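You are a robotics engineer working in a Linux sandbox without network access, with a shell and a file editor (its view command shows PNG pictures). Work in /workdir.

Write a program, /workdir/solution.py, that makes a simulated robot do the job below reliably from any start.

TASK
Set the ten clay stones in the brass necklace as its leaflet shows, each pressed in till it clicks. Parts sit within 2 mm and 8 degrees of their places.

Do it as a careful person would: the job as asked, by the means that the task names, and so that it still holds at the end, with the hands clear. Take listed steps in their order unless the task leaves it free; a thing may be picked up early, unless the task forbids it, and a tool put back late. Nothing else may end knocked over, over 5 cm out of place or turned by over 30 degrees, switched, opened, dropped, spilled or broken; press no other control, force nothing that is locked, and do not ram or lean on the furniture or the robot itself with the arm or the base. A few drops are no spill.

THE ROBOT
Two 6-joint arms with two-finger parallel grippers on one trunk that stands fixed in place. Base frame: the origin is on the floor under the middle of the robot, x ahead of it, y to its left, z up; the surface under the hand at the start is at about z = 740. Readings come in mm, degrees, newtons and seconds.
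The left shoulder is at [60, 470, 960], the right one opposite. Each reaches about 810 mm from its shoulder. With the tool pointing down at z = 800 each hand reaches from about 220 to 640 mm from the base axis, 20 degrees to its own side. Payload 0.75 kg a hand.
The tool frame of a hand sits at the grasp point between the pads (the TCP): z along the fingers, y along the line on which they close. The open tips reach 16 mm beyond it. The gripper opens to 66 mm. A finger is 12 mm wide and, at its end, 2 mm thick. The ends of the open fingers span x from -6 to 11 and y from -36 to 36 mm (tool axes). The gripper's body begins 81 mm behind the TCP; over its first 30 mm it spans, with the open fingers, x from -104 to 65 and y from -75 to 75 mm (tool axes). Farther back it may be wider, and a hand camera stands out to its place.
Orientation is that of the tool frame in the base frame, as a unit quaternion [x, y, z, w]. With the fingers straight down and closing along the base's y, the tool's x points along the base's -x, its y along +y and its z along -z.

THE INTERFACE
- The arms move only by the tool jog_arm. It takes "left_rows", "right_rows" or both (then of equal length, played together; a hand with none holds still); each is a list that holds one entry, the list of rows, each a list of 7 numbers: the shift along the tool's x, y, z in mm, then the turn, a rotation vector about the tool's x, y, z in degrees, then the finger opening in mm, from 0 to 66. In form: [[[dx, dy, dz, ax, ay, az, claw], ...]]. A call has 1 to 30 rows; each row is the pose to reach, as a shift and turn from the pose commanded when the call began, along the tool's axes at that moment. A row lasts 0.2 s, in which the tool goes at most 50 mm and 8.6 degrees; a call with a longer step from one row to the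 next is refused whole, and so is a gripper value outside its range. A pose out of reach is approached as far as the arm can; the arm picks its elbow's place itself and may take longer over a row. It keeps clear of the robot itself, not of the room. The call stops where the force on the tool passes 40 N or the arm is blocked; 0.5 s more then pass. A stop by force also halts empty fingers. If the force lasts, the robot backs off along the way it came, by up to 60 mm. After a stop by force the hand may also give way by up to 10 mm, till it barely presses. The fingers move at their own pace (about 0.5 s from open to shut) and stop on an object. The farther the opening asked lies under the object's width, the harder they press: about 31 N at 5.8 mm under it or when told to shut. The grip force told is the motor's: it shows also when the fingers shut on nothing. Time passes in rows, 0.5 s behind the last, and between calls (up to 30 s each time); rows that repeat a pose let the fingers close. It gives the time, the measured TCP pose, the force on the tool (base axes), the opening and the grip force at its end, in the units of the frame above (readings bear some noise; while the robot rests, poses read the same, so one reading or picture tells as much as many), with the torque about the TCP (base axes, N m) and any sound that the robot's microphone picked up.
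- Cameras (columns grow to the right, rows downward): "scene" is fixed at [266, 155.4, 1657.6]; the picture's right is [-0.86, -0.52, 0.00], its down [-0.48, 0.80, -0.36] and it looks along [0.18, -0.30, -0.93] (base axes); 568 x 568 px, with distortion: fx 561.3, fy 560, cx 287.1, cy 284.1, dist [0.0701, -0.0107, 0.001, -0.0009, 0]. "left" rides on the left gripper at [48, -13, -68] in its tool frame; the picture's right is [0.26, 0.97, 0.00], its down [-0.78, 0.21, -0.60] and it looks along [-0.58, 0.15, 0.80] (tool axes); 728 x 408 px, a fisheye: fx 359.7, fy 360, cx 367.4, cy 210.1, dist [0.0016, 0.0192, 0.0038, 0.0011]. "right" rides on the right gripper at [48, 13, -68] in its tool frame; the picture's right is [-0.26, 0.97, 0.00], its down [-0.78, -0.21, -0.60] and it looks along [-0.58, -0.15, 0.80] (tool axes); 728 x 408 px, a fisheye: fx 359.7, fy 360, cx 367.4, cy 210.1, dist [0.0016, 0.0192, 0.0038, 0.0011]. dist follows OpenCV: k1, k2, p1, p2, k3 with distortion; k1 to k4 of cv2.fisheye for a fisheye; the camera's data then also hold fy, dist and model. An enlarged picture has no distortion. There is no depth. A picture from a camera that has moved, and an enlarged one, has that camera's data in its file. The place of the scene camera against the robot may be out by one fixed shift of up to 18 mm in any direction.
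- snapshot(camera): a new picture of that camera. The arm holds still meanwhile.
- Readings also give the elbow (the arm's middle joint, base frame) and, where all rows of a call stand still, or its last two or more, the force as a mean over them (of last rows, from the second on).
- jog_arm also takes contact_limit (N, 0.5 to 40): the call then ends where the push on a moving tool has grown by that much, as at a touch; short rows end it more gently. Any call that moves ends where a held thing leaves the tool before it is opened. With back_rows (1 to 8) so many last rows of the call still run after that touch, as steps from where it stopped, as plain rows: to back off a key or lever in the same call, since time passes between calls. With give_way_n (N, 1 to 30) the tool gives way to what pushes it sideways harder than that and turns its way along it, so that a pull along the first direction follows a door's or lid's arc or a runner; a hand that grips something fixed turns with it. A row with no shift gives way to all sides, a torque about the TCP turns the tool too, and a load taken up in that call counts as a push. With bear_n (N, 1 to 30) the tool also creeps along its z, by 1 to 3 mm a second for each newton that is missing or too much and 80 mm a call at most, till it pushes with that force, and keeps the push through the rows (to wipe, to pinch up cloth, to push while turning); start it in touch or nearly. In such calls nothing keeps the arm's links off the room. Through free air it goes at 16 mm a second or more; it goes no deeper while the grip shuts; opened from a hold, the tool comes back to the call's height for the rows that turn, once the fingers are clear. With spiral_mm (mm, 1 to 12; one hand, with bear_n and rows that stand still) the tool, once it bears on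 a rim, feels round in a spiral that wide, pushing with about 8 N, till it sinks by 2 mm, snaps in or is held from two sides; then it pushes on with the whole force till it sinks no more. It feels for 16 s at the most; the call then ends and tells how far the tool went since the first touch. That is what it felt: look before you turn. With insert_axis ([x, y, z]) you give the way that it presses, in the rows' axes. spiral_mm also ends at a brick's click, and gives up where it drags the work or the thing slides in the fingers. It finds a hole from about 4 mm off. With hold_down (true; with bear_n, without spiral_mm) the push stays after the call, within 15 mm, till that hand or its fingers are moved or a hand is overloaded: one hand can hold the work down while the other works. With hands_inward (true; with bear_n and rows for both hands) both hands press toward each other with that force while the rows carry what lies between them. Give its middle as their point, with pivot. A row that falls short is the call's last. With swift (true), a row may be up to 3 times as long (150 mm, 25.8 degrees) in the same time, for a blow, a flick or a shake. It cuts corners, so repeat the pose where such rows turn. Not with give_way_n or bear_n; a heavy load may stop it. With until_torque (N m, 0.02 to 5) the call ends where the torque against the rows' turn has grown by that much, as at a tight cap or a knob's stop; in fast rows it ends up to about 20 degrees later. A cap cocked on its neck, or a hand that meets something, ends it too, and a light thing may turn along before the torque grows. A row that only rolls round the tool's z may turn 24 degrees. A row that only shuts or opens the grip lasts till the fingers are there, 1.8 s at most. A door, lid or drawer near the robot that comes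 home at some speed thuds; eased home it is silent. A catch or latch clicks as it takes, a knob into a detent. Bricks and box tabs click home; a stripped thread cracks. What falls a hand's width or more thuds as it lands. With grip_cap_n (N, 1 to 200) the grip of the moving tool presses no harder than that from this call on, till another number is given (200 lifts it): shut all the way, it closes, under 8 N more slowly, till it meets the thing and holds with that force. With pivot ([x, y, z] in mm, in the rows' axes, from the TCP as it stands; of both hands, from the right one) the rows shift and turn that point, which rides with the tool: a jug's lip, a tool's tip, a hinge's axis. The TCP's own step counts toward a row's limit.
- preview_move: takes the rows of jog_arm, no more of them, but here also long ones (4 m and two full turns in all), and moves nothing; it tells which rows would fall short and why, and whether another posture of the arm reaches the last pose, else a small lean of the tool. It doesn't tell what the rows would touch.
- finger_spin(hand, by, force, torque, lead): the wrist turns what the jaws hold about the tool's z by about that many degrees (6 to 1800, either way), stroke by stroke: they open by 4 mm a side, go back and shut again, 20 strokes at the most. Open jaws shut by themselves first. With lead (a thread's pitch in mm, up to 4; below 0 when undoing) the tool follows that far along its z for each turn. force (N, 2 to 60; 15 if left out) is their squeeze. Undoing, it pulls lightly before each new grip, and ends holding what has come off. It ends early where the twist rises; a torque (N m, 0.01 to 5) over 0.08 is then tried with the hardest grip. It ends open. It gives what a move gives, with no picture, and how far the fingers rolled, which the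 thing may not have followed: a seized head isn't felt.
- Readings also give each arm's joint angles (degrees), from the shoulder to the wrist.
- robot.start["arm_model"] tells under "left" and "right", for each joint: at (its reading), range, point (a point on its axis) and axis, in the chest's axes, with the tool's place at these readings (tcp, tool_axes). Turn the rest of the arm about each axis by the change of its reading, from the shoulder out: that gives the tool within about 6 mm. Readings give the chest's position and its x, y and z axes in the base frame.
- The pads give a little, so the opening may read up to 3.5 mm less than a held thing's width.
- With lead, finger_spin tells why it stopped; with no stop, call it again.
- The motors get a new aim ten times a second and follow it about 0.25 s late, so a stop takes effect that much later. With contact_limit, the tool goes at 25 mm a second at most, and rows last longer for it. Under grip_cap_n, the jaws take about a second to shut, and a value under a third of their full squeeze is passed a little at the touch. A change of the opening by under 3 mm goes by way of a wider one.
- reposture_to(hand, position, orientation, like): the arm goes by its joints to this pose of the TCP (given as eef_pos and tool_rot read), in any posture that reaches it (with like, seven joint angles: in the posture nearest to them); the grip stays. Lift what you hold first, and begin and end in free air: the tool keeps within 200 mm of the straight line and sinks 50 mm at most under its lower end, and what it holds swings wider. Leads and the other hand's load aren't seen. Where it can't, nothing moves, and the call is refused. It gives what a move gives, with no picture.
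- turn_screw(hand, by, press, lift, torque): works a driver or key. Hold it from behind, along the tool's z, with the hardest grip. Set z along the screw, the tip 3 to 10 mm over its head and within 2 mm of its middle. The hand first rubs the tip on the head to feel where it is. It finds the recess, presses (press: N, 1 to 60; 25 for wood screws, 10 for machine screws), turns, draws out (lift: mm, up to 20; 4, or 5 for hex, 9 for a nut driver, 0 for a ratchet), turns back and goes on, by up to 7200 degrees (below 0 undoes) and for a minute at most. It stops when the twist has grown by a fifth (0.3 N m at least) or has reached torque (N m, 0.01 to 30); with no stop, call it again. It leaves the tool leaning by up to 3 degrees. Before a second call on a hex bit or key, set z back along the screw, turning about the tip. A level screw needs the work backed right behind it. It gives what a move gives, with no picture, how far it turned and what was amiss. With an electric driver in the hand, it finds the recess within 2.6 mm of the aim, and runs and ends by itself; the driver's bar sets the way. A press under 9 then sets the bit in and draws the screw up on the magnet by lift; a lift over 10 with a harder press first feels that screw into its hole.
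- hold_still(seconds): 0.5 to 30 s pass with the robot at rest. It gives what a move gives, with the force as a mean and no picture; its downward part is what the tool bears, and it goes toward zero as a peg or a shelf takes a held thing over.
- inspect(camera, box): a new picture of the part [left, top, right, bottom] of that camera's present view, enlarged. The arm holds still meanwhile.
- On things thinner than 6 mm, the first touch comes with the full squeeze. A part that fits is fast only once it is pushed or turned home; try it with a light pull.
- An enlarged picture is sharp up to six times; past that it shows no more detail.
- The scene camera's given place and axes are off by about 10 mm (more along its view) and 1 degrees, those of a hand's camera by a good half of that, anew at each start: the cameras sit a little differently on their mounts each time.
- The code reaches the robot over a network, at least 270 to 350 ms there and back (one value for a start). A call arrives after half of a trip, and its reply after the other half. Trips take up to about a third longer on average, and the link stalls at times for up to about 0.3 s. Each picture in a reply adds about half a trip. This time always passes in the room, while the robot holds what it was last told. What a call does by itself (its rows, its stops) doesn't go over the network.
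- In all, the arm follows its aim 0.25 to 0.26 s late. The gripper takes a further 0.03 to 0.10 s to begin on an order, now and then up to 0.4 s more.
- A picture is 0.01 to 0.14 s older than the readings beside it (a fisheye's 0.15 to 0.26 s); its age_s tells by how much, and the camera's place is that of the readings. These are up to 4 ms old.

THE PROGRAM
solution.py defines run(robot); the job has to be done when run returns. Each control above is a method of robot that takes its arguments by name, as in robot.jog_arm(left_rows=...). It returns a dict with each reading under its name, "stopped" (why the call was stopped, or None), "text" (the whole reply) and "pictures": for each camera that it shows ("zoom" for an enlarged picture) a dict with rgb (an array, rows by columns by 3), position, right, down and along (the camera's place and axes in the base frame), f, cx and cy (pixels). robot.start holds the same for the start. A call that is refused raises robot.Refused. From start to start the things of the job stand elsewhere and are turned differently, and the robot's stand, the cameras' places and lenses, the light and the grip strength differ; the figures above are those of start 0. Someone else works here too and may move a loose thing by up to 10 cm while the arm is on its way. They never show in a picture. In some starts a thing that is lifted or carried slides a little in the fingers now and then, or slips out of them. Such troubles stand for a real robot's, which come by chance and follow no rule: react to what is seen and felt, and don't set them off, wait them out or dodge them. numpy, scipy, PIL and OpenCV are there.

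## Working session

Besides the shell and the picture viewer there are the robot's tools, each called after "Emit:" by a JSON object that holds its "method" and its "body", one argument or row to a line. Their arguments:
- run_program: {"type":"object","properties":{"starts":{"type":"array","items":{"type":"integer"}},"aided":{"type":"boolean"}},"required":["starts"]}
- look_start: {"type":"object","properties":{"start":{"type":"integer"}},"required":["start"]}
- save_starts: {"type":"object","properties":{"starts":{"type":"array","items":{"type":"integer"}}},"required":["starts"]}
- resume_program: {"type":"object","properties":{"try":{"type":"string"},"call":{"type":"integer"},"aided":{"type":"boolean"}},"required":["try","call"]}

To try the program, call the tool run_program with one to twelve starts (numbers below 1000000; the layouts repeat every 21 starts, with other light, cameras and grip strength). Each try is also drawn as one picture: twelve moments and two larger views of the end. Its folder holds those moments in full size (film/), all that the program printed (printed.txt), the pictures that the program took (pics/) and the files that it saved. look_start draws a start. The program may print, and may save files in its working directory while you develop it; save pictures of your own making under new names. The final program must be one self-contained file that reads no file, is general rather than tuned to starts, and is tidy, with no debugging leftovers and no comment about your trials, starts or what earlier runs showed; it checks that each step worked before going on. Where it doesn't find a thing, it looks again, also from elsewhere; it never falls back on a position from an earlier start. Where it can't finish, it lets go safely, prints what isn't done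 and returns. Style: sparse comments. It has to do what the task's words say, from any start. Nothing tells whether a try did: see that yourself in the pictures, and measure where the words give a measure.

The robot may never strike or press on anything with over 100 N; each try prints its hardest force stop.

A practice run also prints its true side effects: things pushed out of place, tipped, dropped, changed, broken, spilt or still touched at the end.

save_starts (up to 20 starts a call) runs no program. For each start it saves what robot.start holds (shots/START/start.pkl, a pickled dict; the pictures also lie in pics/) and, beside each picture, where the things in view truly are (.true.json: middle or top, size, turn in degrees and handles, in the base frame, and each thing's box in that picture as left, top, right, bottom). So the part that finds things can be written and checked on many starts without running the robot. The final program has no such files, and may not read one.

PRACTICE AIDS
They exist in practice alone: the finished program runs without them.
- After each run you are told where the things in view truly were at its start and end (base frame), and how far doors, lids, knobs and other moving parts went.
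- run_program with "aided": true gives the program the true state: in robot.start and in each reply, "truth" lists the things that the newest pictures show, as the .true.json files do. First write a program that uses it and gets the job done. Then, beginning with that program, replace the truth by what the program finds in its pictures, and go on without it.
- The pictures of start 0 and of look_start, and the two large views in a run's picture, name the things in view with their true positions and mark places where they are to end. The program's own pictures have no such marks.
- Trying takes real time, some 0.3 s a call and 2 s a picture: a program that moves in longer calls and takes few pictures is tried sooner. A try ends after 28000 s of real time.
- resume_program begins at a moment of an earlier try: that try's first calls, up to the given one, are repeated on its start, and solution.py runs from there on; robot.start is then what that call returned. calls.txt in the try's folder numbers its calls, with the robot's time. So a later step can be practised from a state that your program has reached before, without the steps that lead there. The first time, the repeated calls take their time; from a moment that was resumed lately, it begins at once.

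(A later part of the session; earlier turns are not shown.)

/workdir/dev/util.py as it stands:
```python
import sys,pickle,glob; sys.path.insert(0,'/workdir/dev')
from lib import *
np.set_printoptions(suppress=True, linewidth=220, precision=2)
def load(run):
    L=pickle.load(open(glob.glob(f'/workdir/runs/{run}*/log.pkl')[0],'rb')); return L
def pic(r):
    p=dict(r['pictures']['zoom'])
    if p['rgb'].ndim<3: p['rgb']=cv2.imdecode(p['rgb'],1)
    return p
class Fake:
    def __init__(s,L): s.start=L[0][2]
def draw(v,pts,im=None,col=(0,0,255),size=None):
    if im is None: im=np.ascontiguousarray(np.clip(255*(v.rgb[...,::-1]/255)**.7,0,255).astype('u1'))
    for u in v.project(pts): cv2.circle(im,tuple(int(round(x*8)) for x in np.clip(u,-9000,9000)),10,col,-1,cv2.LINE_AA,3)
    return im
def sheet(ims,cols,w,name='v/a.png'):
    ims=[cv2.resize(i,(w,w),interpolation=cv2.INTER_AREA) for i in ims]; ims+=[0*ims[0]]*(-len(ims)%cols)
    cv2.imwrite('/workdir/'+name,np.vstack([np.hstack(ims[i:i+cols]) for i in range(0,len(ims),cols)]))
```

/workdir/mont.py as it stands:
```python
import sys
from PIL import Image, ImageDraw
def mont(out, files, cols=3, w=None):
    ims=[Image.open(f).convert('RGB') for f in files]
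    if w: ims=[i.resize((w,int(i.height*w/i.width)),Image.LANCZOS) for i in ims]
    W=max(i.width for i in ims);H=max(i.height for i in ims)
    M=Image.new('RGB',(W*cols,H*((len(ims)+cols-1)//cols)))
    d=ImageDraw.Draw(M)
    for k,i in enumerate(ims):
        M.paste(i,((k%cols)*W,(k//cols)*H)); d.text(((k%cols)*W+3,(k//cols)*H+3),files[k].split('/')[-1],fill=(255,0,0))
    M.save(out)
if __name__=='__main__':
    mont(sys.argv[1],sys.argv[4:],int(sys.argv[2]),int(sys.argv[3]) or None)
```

```bash
cd /workdir; cut -c1-250 runs/010_start4/printed.txt | head -52; python3 mont.py v/a.png 5 400 $(ls runs/010_start4/pics/*zoom.png | sed -n '8p;10p;11p;14p;16p;18p;21p;24p;29p;30p;36p;38p;40p;47p;48p;52p;54p;60p;62p;63p')
```

```text
True
585 0.9041731066460588 [486.24 -30.85  -0.25]
447 0.9235537190082644 [484.74 -28.11   0.69]
523 0.9867924528301887 [485.05 -27.9    1.11]
stone [ 480.03 -287.57  740.93   -0.05    0.07   -3.5 ]
hop 0.4486007736154172 45 -4 0
17 pick 176 0.92 [ 480.   -288.01  741.01   -0.05    0.15   -3.4 ] err [-1.77 -1.47  7.3 ] [ 0.02 -0.16  0.13]
19 pick 177 0.92 [ 480.03 -288.17  741.11   -0.05    0.19   -3.41] err [-1.39 -0.51 -0.12] [ 0.25 -0.35  0.01]
21 pick 178 0.93 [ 479.92 -288.22  741.09   -0.03    0.23   -3.42] err [-0.76 -0.64 -0.91] [ 0.13 -0.55 -0.01]
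width 32.3 33.2 []
held 173 0.9010416666666666 [-0.45 -0.52  0.4   0.11  0.06  0.13] 32.3 [ -4.9    0.01 -19.52  -1.34   4.62 -44.86]
27 rel [-1.65 -2.08  9.36 -1.13  0.71 -0.35] neck 221 0.9 [-0.21 -0.58  0.28 -0.04 -0.19 -0.02] stone 177 [-0.04 -0.05 -0.03 -0.35  0.24 -0.15] F [-6.5, -6.3, 1.8] []
29 rel [-0.94 -0.05  7.79 -0.94  0.66 -0.06] neck 226 0.91 [-0.   -0.29 -0.11 -0.03 -0.1  -0.01] stone 176 [-0.02 -0.02  0.03 -0.06 -0.01 -0.  ] F [-11.2, -12.9, 2.1] []
31 rel [-0.06  0.41  4.32 -0.79  0.43 -0.01] neck 193 0.81 [-0.24 -0.24  0.13 -0.03 -0.08 -0.03] stone 176 [ 0.    0.   -0.    0.02  0.    0.  ] F [0.4, 0.3, 1.7] []
33 rel [-0.05 -0.7   3.3  -1.23  0.18 -0.03] neck 183 0.79 [-0.05 -0.35  0.17 -0.03 -0.07 -0.04] stone 175 [ 0.01  0.   -0.02 -0.02 -0.02 -0.  ] F [3.7, 4.5, 1.0] []
CALL before descent 33
35 rel [-0.47 -0.18  2.95 -1.13  0.25 -0.08] neck 185 0.78 [ 0.01 -0.22  0.12 -0.01 -0.06 -0.03] stone 177 [ 0.01 -0.   -0.01 -0.02  0.   -0.  ] F [-1.9, -3.0, 4.0] []
37 rel [ 0.41  0.39  2.53 -0.75 -0.13 -0.04] neck 192 0.81 [ 0.36 -0.08  0.05 -0.05 -0.08 -0.21] stone 177 [ 0.04  0.03 -0.1   0.06 -0.19 -0.04] F [4.5, 5.9, 8.7] []
lead [-0.03  2.92  1.52  0.29  0.1   0.01]
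F 4 39 rel [ 0.44  0.44  2.5  -0.68 -0.09  0.15] neck 197 0.82 [ 0.41 -0.04  0.24 -0.03 -0.06 -0.12] stone 175 [ 0.03  0.02 -0.04  0.04  0.04 -0.01] F [-9.6, -11.6, 9.0] ['heard: pop']
F 8 41 rel [ 0.24  0.26  2.45 -0.66 -0.01 -0.09] neck 188 0.79 [ 0.49  0.05  0.03 -0.   -0.06 -0.12] stone 177 [-0.03 -0.02  0.02 -0.1   0.15  0.03] F [-2.1, -3.2, 14.9] ['heard: pop']
F 13 43 rel [ 0.16  0.19  2.42 -0.66  0.02 -0.22] neck 186 0.79 [ 0.64 -0.13  0.28 -0.05 -0.09 -0.17] stone 177 [-0.01 -0.01  0.02 -0.    0.01  0.  ] F [-3.8, -4.7, 16.2] []
F 19 45 rel [ 0.09  0.15  2.35 -0.58  0.22 -0.22] neck 186 0.79 [ 0.58  0.08 -0.02 -0.01 -0.06 -0.14] stone 178 [-0.02 -0.01  0.02 -0.03  0.02 -0.  ] F [-3.1, -4.6, 21.4] []
F 26 47 rel [-0.02  0.01  2.28 -0.66  0.44 -0.52] neck 180 0.78 [ 0.81 -0.28  0.29  0.01 -0.07 -0.15] stone 176 [-0.   -0.01 -0.   -0.03 -0.01 -0.  ] F [-9.2, -10.6, 27.6] []
49 rel [ 0.28  0.27  2.36 -0.54  0.56 -0.26] neck 187 0.81 [ 0.64  0.78  0.38 -0.17 -0.16  0.13] stone 177 [ 0.01  0.02 -0.01  0.13 -0.08  0.03] F [-13.6, -15.8, 4.7] ['heard: snap']
51 rel [ 0.21  0.12  1.81 -0.09  0.42 -0.32] neck 224 0.82 [ 0.75  0.92  0.13 -0.02 -0.06  0.25] stone 177 [-0.57 -0.42  1.54  0.7  -0.09  0.01] F [-6.6, -8.4, 0.8] []
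after [ 0.85  0.97  0.09 -0.01 -0.02  0.32] [-0.12 -0.06  2.26 -0.38  0.62 -0.27]
stone [ 369.96 -240.25  740.26   -0.08   -0.01   39.35]
hop 0.4876982046843332 0 0 0
57 pick 80 1.0 [ 369.89 -240.38  741.18   -0.14   -0.08   39.16] err [-0.44 -0.69  8.41] [ 0.06 -0.1   0.12]
59 pick 72 0.9 [ 369.68 -240.26  741.06   -0.14   -0.12   39.3 ] err [-0.27 -0.35 -0.91] [ 0.09 -0.22  0.06]
61 pick 74 0.92 [ 369.67 -240.28  740.98   -0.15   -0.17   39.15] err [-0.49 -0.34 -1.14] [ 0.08 -0.2   0.2 ]
width 17.9 33.0 []
held 44 1.0 [-0.92  0.01 -0.36  0.62  0.02  0.71] 17.9 [ -4.04   0.   -19.81   0.49   0.12   0.51]
67 rel [-3.75 -2.22 10.45 -0.2   1.04 -0.24] neck 143 0.94 [ 0.5   0.87 -0.04  0.01  0.07  0.24] stone 44 [-0.12  0.02  0.02  0.12  0.48  0.04] F [2.0, 1.2, 3.0] []
69 rel [-0.32  0.34  5.85  0.54  0.52  0.48] neck 170 0.98 [-0.47 -0.2   0.28 -0.02  0.02 -0.26] stone 44 [-0.    0.03  0.02  0.24  0.03  0.06] F [-0.7, -0.9, 1.9] []
71 rel [-0.06 -0.22  5.51  0.41  0.47  0.23] neck 164 0.98 [-0.27 -0.05  0.06 -0.02  0.02 -0.24] stone 44 [-0.01  0.01  0.01  0.19  0.12  0.15] F [-12.5, -11.7, 2.0] []
CALL before descent 71
73 rel [-0.12 -0.4   3.49  0.74  1.43  0.36] neck 164 0.96 [ 0.06 -0.12  0.07 -0.03  0.03 -0.22] stone 39 [ 0.32 -0.03 -0.43  0.42  0.86  0.15] F [-1.3, 0.4, 3.0] []
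75 rel [ 0.33 -0.37  2.71 -0.92  1.75 -0.51] neck 164 0.98 [-0.17 -0.12  0.18 -0.04  0.04 -0.24] stone 38 [ 0.4  -0.12 -0.58 -0.6   1.3  -0.25] F [-6.3, -6.1, 3.9] []
lead [-0.03  2.82  1.43  0.39 -0.04  0.01]
F 4 77 rel [ 0.83 -0.42  1.16 -1.    4.19 -0.75] neck 166 0.98 [-0.19 -0.3  -0.14 -0.03  0.03 -0.36] stone 40 [ 0.47 -0.44 -0.69 -0.08  2.45 -0.26] F [0.4, -1.7, 8.9] ['heard: snap']
F 8 79 rel [ 0.69 -0.41  1.29 -1.29  5.26 -0.74] neck 165 0.97 [-0.09 -0.37 -0.14 -0.03  0.03 -0.37] stone 39 [-0.15  0.02  0.13 -0.29  1.07 -0.01] F [1.8, 1.1, 13.4] []
F 13 81 rel [ 0.54 -0.39  1.44 -1.54  6.15 -0.96] neck 165 0.98 [-0.07 -0.42 -0.21 -0.02  0.05 -0.37] stone 39 [-0.17  0.04  0.19 -0.19  0.85 -0.22] F [0.6, 0.0, 16.7] []
F 19 83 rel [ 0.51 -0.41  1.48 -1.5   6.41 -0.9 ] neck 165 0.98 [ 0.28 -0.47 -0.11 -0.01  0.05 -0.39] stone 40 [-0.1   0.01  0.59 -0.02  0.3   0.15] F [11.4, 9.6, 24.6] []
F 26 85 rel [ 0.38 -0.37  1.64 -1.32  6.76 -1.03] neck 163 0.96 [ 0.28 -0.53 -0.09 -0.    0.06 -0.4 ] stone 39 [-0.15  0.05  0.28  0.14  0.35 -0.1 ] F [-1.6, -2.5, 29.7] []
87 rel [ 0.24 -0.19  2.19 -0.88  6.44 -0.6 ] neck 166 0.98 [-0.26 -0.22  0.13 -0.04  0.04 -0.33] stone 39 [-0.36  0.15  0.38  0.5  -0.5   0.02] F [-6.4, -4.4, 5.1] ['heard: pop']
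89 rel [ 0.57 -0.39  1.39 -1.25  6.31 -1.1 ] neck 202 0.96 [-0.34 -0.15  0.22 -0.03  0.02 -0.29] stone 67 [-0.11  0.03 -0.68 -0.37 -0.09 -0.46] F [-2.7, -3.2, 3.0] []
after [-0.39  0.2  -0.28  0.02  0.03 -0.16] None
stone [ 337.36 -185.3   739.75    0.     -0.02   90.23]
hop 1.0320749127048148 0 4 180
95 pick 73 0.91 [ 336.52 -185.2   740.52    0.03    0.02   90.31] err [-0.69 -0.3   5.71] [-0.24  0.11 -0.1 ]
```

View /workdir/v/a.png

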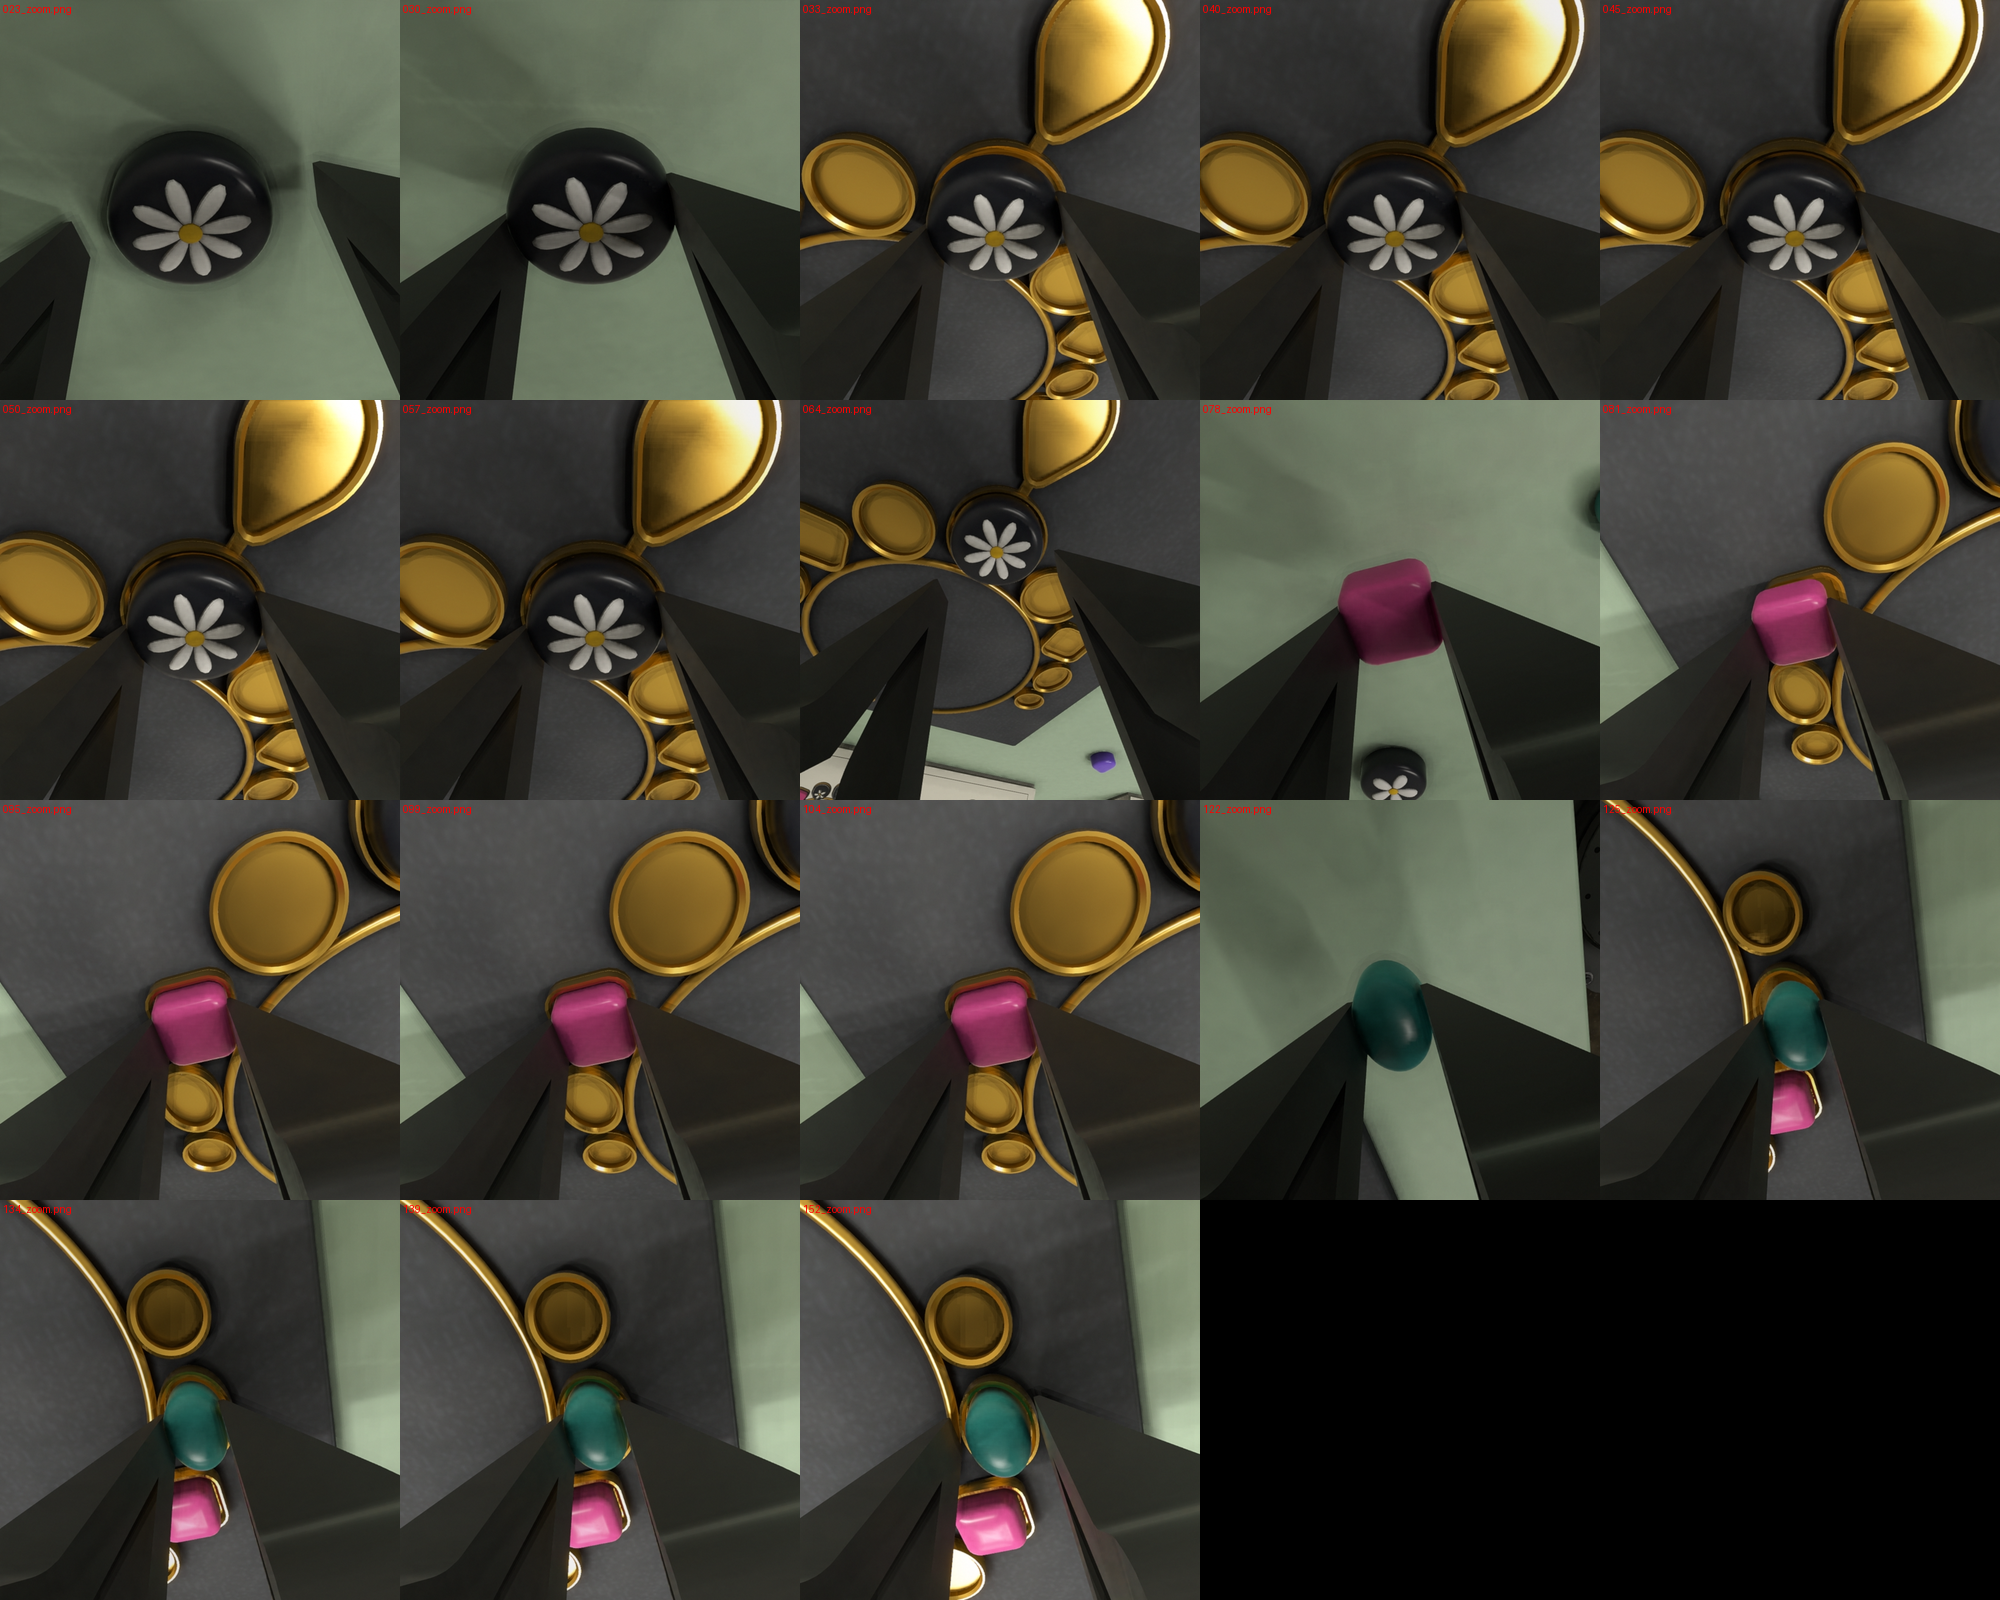

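```bash
cd /workdir/dev; cat > t18.py <<'E'
from util import *
L=load(sys.argv[1]); i=0; prev={}
for n,k,r in L:
    if n in('jog_arm','inspect'):
        i+=1; h=[l for l in r['text'].split('\n') if 'heard' in l]
        if h: print(i,n,h,[x for x in r if 'hear' in x or 'sound' in x])
    if n=='inspect' and i<6: print(r.keys(),repr(r['text']))
i=0
for n,k,r in L:
    if n in('jog_arm','inspect'): i+=1
    if n=='note' and k=='follow':
        side,start,path,aim,q,head,slack=r
        last=path[-1]-(path[-2] if len(path)>1 else start)
        print(i,side[0],len(path),' '.join(f'{l:+5.2f}/{e:+5.2f}/{a:+5.2f}{"+" if h else "-"}|' for l,e,a,h in zip(last,q-path[-1],aim-q,head)))
E
python3 t18.py 010
```

```text
dict_keys(['stopped', 'text', '1.40 times; it has an f, cx and cy of its own', 'pictures']) '1.40 times; it has an f, cx and cy of its own'
38 jog_arm ['heard: pop'] ['heard']
40 jog_arm ['heard: pop'] ['heard']
48 jog_arm ['heard: snap'] ['heard']
76 jog_arm ['heard: snap'] ['heard']
86 jog_arm ['heard: pop'] ['heard']
114 jog_arm ['heard: snap'] ['heard']
126 jog_arm ['heard: pop'] ['heard']
1 l 18 +0.00/+0.78/-0.65+| +1.29/-1.43/+1.43+| +1.77/+0.46/-0.06+| -0.00/-1.18/+1.03-| -3.06/-0.04/-0.12-| -0.00/+1.34/-1.18+|
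2 r 8 +0.00/+0.10/+0.03+| +1.55/-0.41/+0.41+| +1.17/-0.31/+0.71+| -0.00/-0.28/+0.44+| -2.72/+0.31/-0.47-| +0.00/+0.39/-0.23+|
7 r 12 +0.00/-0.05/+0.10+| +0.84/+0.24/+0.09+| +1.56/-0.08/+0.73+| +0.00/-0.23/+0.62+| -2.40/+0.31/-0.72-| -0.00/-0.17/-0.21-|
9 r 11 -0.00/-0.04/+0.13+| +0.95/-0.20/+0.34+| +1.02/+0.97/-0.26+| -0.12/-0.23/+0.36-| -1.95/-0.60/-0.06-| +0.30/+0.03/-0.08+|
12 r 24 -0.00/+0.11/-0.24-| +0.76/+0.51/-0.21+| +1.28/-0.97/+0.91+| +0.04/+0.22/+0.48+| -2.03/+0.69/-0.87-| -0.16/+0.14/-0.41-|
14 r 13 -0.01/-0.08/-0.13-| +1.63/-0.17/+0.06+| +0.38/-0.26/+0.97+| -0.01/+0.17/+0.04-| -2.01/-0.09/-0.64-| +0.01/-0.38/+0.22+|
16 r 4 -0.01/-0.16/+0.28+| +1.73/-0.47/+0.50+| +0.12/+0.90/+0.02+| +0.04/-0.06/+0.50+| -1.85/-0.60/-0.05-| -0.07/-0.35/+0.17-|
18 r 1 +0.00/+0.02/+0.26+| +0.95/-0.06/+0.46+| +0.00/+0.09/-0.07+| +0.28/-0.01/+0.50+| -1.48/+0.15/-0.32-| -0.08/-0.01/+0.12-|
20 r 1 +0.00/+0.07/+0.19+| +0.00/+0.15/+0.31+| +0.00/-0.10/+0.03+| -0.03/-0.32/+0.43-| -0.34/+0.30/-0.59-| +0.03/+0.29/+0.05+|
22 r 1 +0.00/+0.02/+0.17+| +0.00/+0.04/+0.27+| +0.00/-0.03/+0.06+| +0.13/+0.38/+0.29+| -0.20/+0.17/-0.71-| -0.09/-0.26/+0.17-|
24 r 1 +0.01/-0.03/+0.11+| -3.14/-0.22/-1.68-| -0.16/+0.21/-0.75-| -0.11/+0.18/-0.02-| +3.30/-0.45/+0.26+| +0.16/-0.05/+0.36+|
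26 r 12 -0.01/+0.07/+0.19+| +1.90/+0.66/-0.09+| +0.83/+0.20/-0.12+| -0.02/-0.33/+0.36-| -2.73/-0.02/-0.39-| +0.05/+0.41/-0.06+|
28 r 1 +0.00/+0.01/+0.18+| +0.00/+0.43/-0.52+| +0.00/-0.54/+0.42+| +0.05/+0.13/+0.35+| -0.71/+0.60/-0.99-| -0.31/-0.10/-0.07-|
30 r 1 +0.00/+0.04/+0.14+| +0.13/+0.21/-0.17+| +0.00/+0.06/+0.36+| -0.19/-0.01/+0.20-| -0.32/-0.39/-0.48-| +0.04/+0.07/+0.03+|
32 r 1 +0.00/+0.07/+0.06+| +0.00/-0.07/-0.10+| +0.00/+0.33/+0.03+| -0.08/-0.32/+0.52-| +0.05/-0.24/+0.16+| +0.06/+0.18/-0.14+|
34 r 1 +0.00/-0.00/+0.07+| +0.00/+0.07/-0.18+| +0.00/-0.08/+0.11+| +0.13/+0.04/+0.61+| -0.17/+0.22/-0.65-| +0.00/-0.07/-0.07+|
36 r 1 +0.00/-0.05/+0.12+| +0.10/-0.15/+0.02+| +0.00/+0.18/-0.07+| -0.05/+0.09/+0.33-| -0.23/-0.31/-0.30-| +0.01/+0.06/-0.14+|
52 r 1 +0.02/+0.01/+0.06+| -1.98/+1.01/-3.13-| -0.44/-1.48/+0.66-| +0.02/-0.25/+0.51-| +2.42/+0.62/-0.48+| -0.05/-0.00/-0.29-|
54 r 18 -0.02/+0.21/-0.30-| +1.97/-0.84/+0.27+| +0.39/+0.38/+0.46+| -0.03/-0.34/+0.69-| -2.35/-0.34/-0.36-| +0.02/+0.60/-0.70+|
56 r 3 -0.01/-0.06/+0.16+| +2.00/-0.49/+0.59+| +0.12/+0.45/+0.09+| -0.03/+0.03/+0.59-| -2.12/-0.13/-0.30-| +0.03/-0.05/-0.53+|
58 r 1 +0.00/+0.11/+0.05+| +1.24/+0.09/+0.40+| +0.00/+0.07/+0.02+| +0.07/-0.27/+1.07+| -1.38/-0.12/-0.20-| +0.07/+0.00/-0.54+|
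60 r 1 +0.00/+0.02/+0.03+| +0.00/+0.04/+0.36+| +0.00/+0.00/+0.02+| +0.06/-0.06/+1.07+| -0.09/+0.04/-0.26-| +0.01/+0.01/-0.57+|
62 r 1 +0.00/+0.01/+0.02+| +0.00/+0.02/+0.35+| -0.34/+0.19/-0.49-| +0.02/+0.06/+1.00+| +0.57/-0.32/+0.27+| +0.17/-0.23/-0.31+|
64 r 1 +0.03/+0.02/+0.13+| -3.58/-0.24/-2.00-| -0.19/-0.32/-0.13-| +0.06/+0.46/+0.60+| +3.77/+0.15/+0.06+| -0.06/-0.50/-0.12-|
66 r 14 -0.02/+0.03/+0.12+| +1.91/+0.41/+0.15+| +0.84/+0.58/-0.29+| -0.01/+0.18/+0.34-| -2.75/-0.34/+0.18-| +0.03/-0.04/+0.01+|
68 r 1 +0.00/-0.00/+0.12+| +0.13/+0.30/-0.07+| +0.00/-0.00/-0.29+| -0.23/+0.24/+0.13-| -1.24/-0.01/+0.12-| -0.13/-0.04/-0.16-|
70 r 1 +0.00/+0.03/+0.09+| +0.00/+0.25/-0.32+| +0.00/-0.40/+0.11+| -0.15/-0.11/+0.29-| +0.00/+0.41/-0.29-| +0.52/+0.03/-0.01+|
72 r 1 +0.00/+0.03/+0.06+| +0.15/-0.05/+0.04+| +0.00/+0.10/+0.01+| +0.01/-0.10/+0.38-| -0.19/+0.07/+0.05-| +0.24/-0.17/+0.17+|
74 r 1 +0.57/-0.01/+0.13+| +0.16/-0.03/+0.05+| +0.00/-0.12/+0.13+| -1.50/-0.03/+0.29-| -0.23/+0.29/-0.23-| +1.38/+0.37/-0.24+|
90 r 1 +0.02/+0.04/+0.09+| -1.99/+0.13/-2.53-| -0.45/-1.48/+0.82-| +0.04/+0.09/+0.45+| +2.44/+0.84/-0.73+| -0.10/-0.37/+0.01-|
92 r 16 -0.02/-0.42/+0.19-| +1.91/-0.40/+0.38+| +0.38/+0.75/+0.25+| -0.03/-0.31/+0.55-| -2.30/-0.62/-0.14-| +0.02/+0.43/-0.33+|
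94 r 13 -0.02/+0.14/+0.23+| +1.91/+0.02/+0.28+| +0.11/+0.10/+0.30+| -0.15/-0.06/+0.55-| -2.01/+0.07/-0.33-| +0.20/+0.23/-0.47+|
96 r 1 +0.00/-0.01/+0.25+| +0.80/+0.14/+0.15+| +0.00/+0.14/+0.17+| -0.20/+0.08/+0.46-| -0.98/+0.12/-0.44-| +0.08/-0.16/-0.26+|
98 r 1 +0.00/+0.01/+0.24+| +0.00/+0.11/+0.04+| -0.38/-0.03/-0.13-| -0.08/+0.10/+0.37-| +0.30/-0.12/-0.05+| +0.17/-0.20/-0.09+|
101 r 1 +0.03/+0.03/+0.22+| -3.41/-0.94/-1.43-| -0.17/+0.18/-0.32-| +0.28/-0.06/+0.69+| +3.57/-0.50/+0.42+| -0.37/+0.06/-0.48-|
104 r 22 -0.02/-0.04/+0.07-| +1.90/+0.62/+0.07+| +0.79/+0.27/-0.02+| -0.06/-0.04/+0.47-| -2.68/-0.29/+0.21-| +0.15/-0.22/+0.05+|
106 r 1 +0.00/+0.02/+0.05-| +0.09/+0.34/-0.14+| +0.00/-0.17/+0.14+| +0.45/-0.02/+0.72+| -0.50/+0.32/-0.16-| -0.44/-0.13/-0.22-|
108 r 1 +0.00/-0.04/+0.09-| +0.00/+0.03/-0.18+| +0.00/+0.15/-0.00+| -0.02/+0.29/+0.46+| -0.47/-0.09/-0.01-| +0.21/+0.04/+0.04+|
110 r 1 +0.00/+0.01/+0.08-| +0.00/+0.14/-0.31+| +0.00/-0.29/+0.28+| -0.08/+0.04/+0.43-| +0.13/+0.71/-0.35+| +0.70/-0.04/+0.08+|
112 r 1 +0.00/+0.02/+0.06-| +0.16/-0.15/+0.07+| +0.00/+0.12/+0.17+| -0.04/+0.04/+0.40-| -0.36/+0.08/-0.49-| +0.28/-0.12/+0.20+|
114 r 1 +0.00/-0.04/+0.09-| +0.29/+0.00/+0.04+| +0.00/-0.18/+0.35+| -0.06/+0.05/+0.36-| -0.41/+0.31/-0.79-| +0.52/-0.20/+0.37+|
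130 r 1 +0.01/+0.09/-0.03-| -2.04/+0.41/-2.48-| -0.38/-0.10/-0.35-| +0.04/+0.22/+0.43+| +2.42/-0.47/+0.04+| -0.09/+0.02/-0.09-|
```

```bash
cd /workdir && ls && cat build.sh && wc -l parts/*.py dev/*.py && cat parts/00*.py parts/10_geometry.py parts/20_parts.py
```

```text
__pycache__
build.sh
dev
mont.py
parts
pics
runs
shots
solution.py
start0
v
#!/bin/bash
# build.sh [extra files...]; with no extra files the dev lines are stripped
cd /workdir
if [ $# -eq 0 ]; then cat parts/*.py | grep -v '#dev$' > solution.py; else cat parts/*.py "$@" > solution.py; fi
(cat parts/*.py; echo 'def note(*a): pass'; echo 'def say(*a): pass') > dev/lib.py; python3 -m py_compile solution.py
    78 parts/10_geometry.py
    91 parts/20_parts.py
   245 parts/30_vision.py
   221 parts/40_arm.py
    69 parts/50_necklace.py
    83 parts/60_plan.py
    30 dev/base0.py
    48 dev/e1.py
    56 dev/e2.py
    66 dev/geo.py
    22 dev/harness.py
   789 dev/lib.py
    17 dev/t1.py
    21 dev/t10.py
    20 dev/t11.py
    10 dev/t12.py
    18 dev/t13.py
    32 dev/t14.py
    45 dev/t15.py
    28 dev/t16.py
    21 dev/t17.py
    14 dev/t18.py
    70 dev/t2.py
     9 dev/t3.py
    25 dev/t4.py
    52 dev/t5.py
    25 dev/t6.py
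    20 dev/t7.py
    22 dev/t8.py
    24 dev/t9.py
    18 dev/util.py
  2289 total
"""Sets the ten clay stones in the brass necklace, in the leaflet's order. Units: mm, degrees, N."""
import cv2
import numpy as np
from scipy.spatial.transform import Rotation

inv, norm = np.linalg.inv, np.linalg.norm
TABLE, PAD = 740.0, 750.0
RIM, CUP_FLOOR = 5.0, 1.4


class Trouble(Exception):
    """A step did not work out."""


def frame(shift=(0, 0, 0), turn=(0, 0, 0)):
    pose = np.eye(4)
    pose[:3, :3] = cv2.Rodrigues(np.radians(np.asarray(turn, float)))[0]
    pose[:3, 3] = shift
    return pose


def screw(six):
    return frame(six[:3], six[3:])


def unscrew(pose):
    return np.r_[pose[:3, 3], Rotation.from_matrix(pose[:3, :3]).as_rotvec(degrees=True)]


def level(x, y, z, yaw=0.0):
    return frame((x, y, z), (0, 0, yaw))


def raised(pose, height):
    return frame((0, 0, height)) @ pose


def yaw_of(pose):
    return np.degrees(np.arctan2(pose[1, 0] - pose[0, 1], pose[0, 0] + pose[1, 1]))


def tilt_of(pose):
    return np.degrees(np.arccos(np.clip(pose[2, 2], -1, 1)))


def wrap(angle, period=360.0):
    return (angle + period / 2) % period - period / 2


def apply(pose, points):
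    return np.asarray(points) @ pose[:3, :3].T + pose[:3, 3]


def unit(vectors):
    return vectors / (norm(vectors, axis=-1, keepdims=True) + 1e-12)


def spread(*sigmas):
    return np.diag(np.square(np.array(sigmas, float)))


def compass(count):
    angles = (np.arange(count) + 0.5) * 2 * np.pi / count
    return np.c_[np.cos(angles), np.sin(angles)]


def lift(flat, z):
    return np.c_[flat, np.full(len(flat), z)]


def resample(loop, values, count):
    """Picks values at even steps along a closed line."""
    loop, values = np.vstack([loop, loop[:1]]), np.vstack([values, values[:1]])
    run = np.r_[0, np.cumsum(norm(np.diff(loop, axis=0), axis=1))]
    steps = (np.arange(count) + 0.5) / count * run[-1]
    return np.column_stack([np.interp(steps, run, column) for column in values.T])


class Kind:
    """A kind of stone. Its frame lies in its underside, with x along a petal, the long axis or the tip."""

    # Inset from the outline and height, up the stone's side.
    PROFILE = ((0.0, 0.3), (0.0, 7.2), (0.09, 7.85), (0.35, 8.46), (0.77, 9.0), (1.32, 9.4), (1.95, 9.66), (2.64, 9.8))

    def __init__(self, name, outline, period, grips, colour=None, tint=None, petal=None):
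        self.name, self.period, self.colour = name, period, colour
        self.grips = np.array(grips)
        self.tint = np.array(tint or (0, 0, 0), 'f4')
        self.normals = compass(360)
        self.outline = outline(self.normals)
        self.radius = norm(self.outline, axis=1).max()
        self.area = cv2.contourArea(self.outline.astype('f4'))
        self.body = np.vstack([lift((self.outline - inset * self.normals)[::3], z) for inset, z in self.PROFILE])
        self.petal_length = petal[0] if petal else 0
        if petal:
            self.petals = self.flower(*petal)
            self.body = np.vstack([self.body, self.petals[0]])

    def flower(self, length, *half_widths):
        shares = np.array([0.3, 0.45, 0.6, 0.75, 0.88, 0.96, 1.0])
        half = np.c_[shares * length, np.r_[half_widths, 0], 11.25 - 0.58 * shares ** 2]
        line = np.vstack([half, half[-2::-1] * (1, -1, 1)])
        along = np.tile(np.diff(line, axis=0), (2, 1))
        points = np.tile(line[:-1], (2, 1)) + along * np.repeat((0.25, 0.75), len(line) - 1)[:, None]
        return [np.vstack([apply(level(0, 0, 0, turn), each) for turn in range(0, 360, self.period)])
                for each in (points, points + 0.01 * along, points + 0.01 * np.cross((0, 0, 1), along))]

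    def rim(self, gap):
        """Points and outward normals of the outline, moved out by gap."""
        edge = self.outline + gap * self.normals
        count = int(cv2.arcLength(edge.astype('f4'), True) / 1.3)
        both = resample(edge, np.c_[edge, self.normals], count)
        return both[:, :2], both[:, 2:]

    def width(self, angle):
        """Width between the fingers for a hand turned by this angle against the stone."""
        return np.ptp(self.outline @ np.array([-np.sin(np.radians(angle)), np.cos(np.radians(angle))]), axis=0)


def disc(radius):
    return lambda n: radius * n


def square(half, corner):
    return lambda n: np.sign(n) * (half - corner) + corner * n


def oval(*half):
    return lambda n: n * np.square(half) / norm(n * half, axis=1, keepdims=True)


def teardrop(radius, reach, tip):
    return lambda n: np.where(tip + reach * n[:, :1] > radius, tip * n + (reach, 0), radius * n)


TURNS = range(0, 360, 9)
LARGE = Kind('large daisy', disc(17.0), 45, TURNS, petal=(12.5, 1.32, 1.76, 2.02, 1.98, 1.64, 0.96))
SMALL = Kind('small daisy', disc(12.5), 72, TURNS, petal=(9.25, 1.55, 2.11, 2.38, 2.38, 1.99, 1.17))
PINK = Kind('pink square', square(9.5, 4.15), 90, (0, 90, 180, 270), (0.47, 0.19, 0.34), (0.7, -1.0, 0.3))
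TEAL = Kind('teal oval', oval(11.5, 8.0), 180, (0, 180), (0.16, 0.43, 0.41), (-1.0, 0.5, 0.5))
YELLOW = Kind('yellow round', disc(7.5), 9, TURNS, (0.49, 0.42, 0.09), (0.7, 0.3, -1.0))
PURPLE = Kind('purple teardrop', teardrop(11.5, 15.95, 3.15), 360, (0, 9, 18, 162, 171, 180, 189, 198, 342, 351),
              (0.28, 0.22, 0.51), (0.0, -0.9, 1.0))
KINDS = LARGE, SMALL, PINK, TEAL, YELLOW, PURPLE
TABLE_COLOUR = np.array([106, 125, 109], 'f4')

# The settings in the leaflet's order. The necklace's x points from the pendant to the ring's gap.
SETTINGS = ((LARGE, -43.5, 0.0),
            (SMALL, -30.37, 35.86), (SMALL, -30.37, -35.86),
            (PINK, -8.72, 61.27), (PINK, -8.72, -61.27),
            (TEAL, 20.65, 72.42), (TEAL, 20.65, -72.42),
            (YELLOW, 47.78, 73.56), (YELLOW, 47.78, -73.56),
            (PURPLE, -88.28, 0.0))
RIM_WIDTH = 2.35
RING_X, RING_RADIUS, WIRE = 36.0, 62.0, 1.8

# Corners of the finger on the tool's +y side, with y counted from its inner face.
FINGER_TIP = np.array([(-1.25, -0.07, 15.95), (8.55, 0.02, 16.05), (8.55, 1.89, 16.05), (-1.25, 1.89, 15.95)])
FINGER_WAIST = np.array([(-12.1, 2.95, -14.1), (14.55, 0.0, -13.9), (14.55, 15.06, -13.9), (-12.1, 15.06, -14.1)])


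def fingers(corners, opening):
    return [(corners + (0, opening / 2, 0)) * (1, side, 1) for side in (1, -1)]


def seat(index):
    return level(*SETTINGS[index][1:], CUP_FLOOR)

cat: 'parts/00*.py': No such file or directory
```

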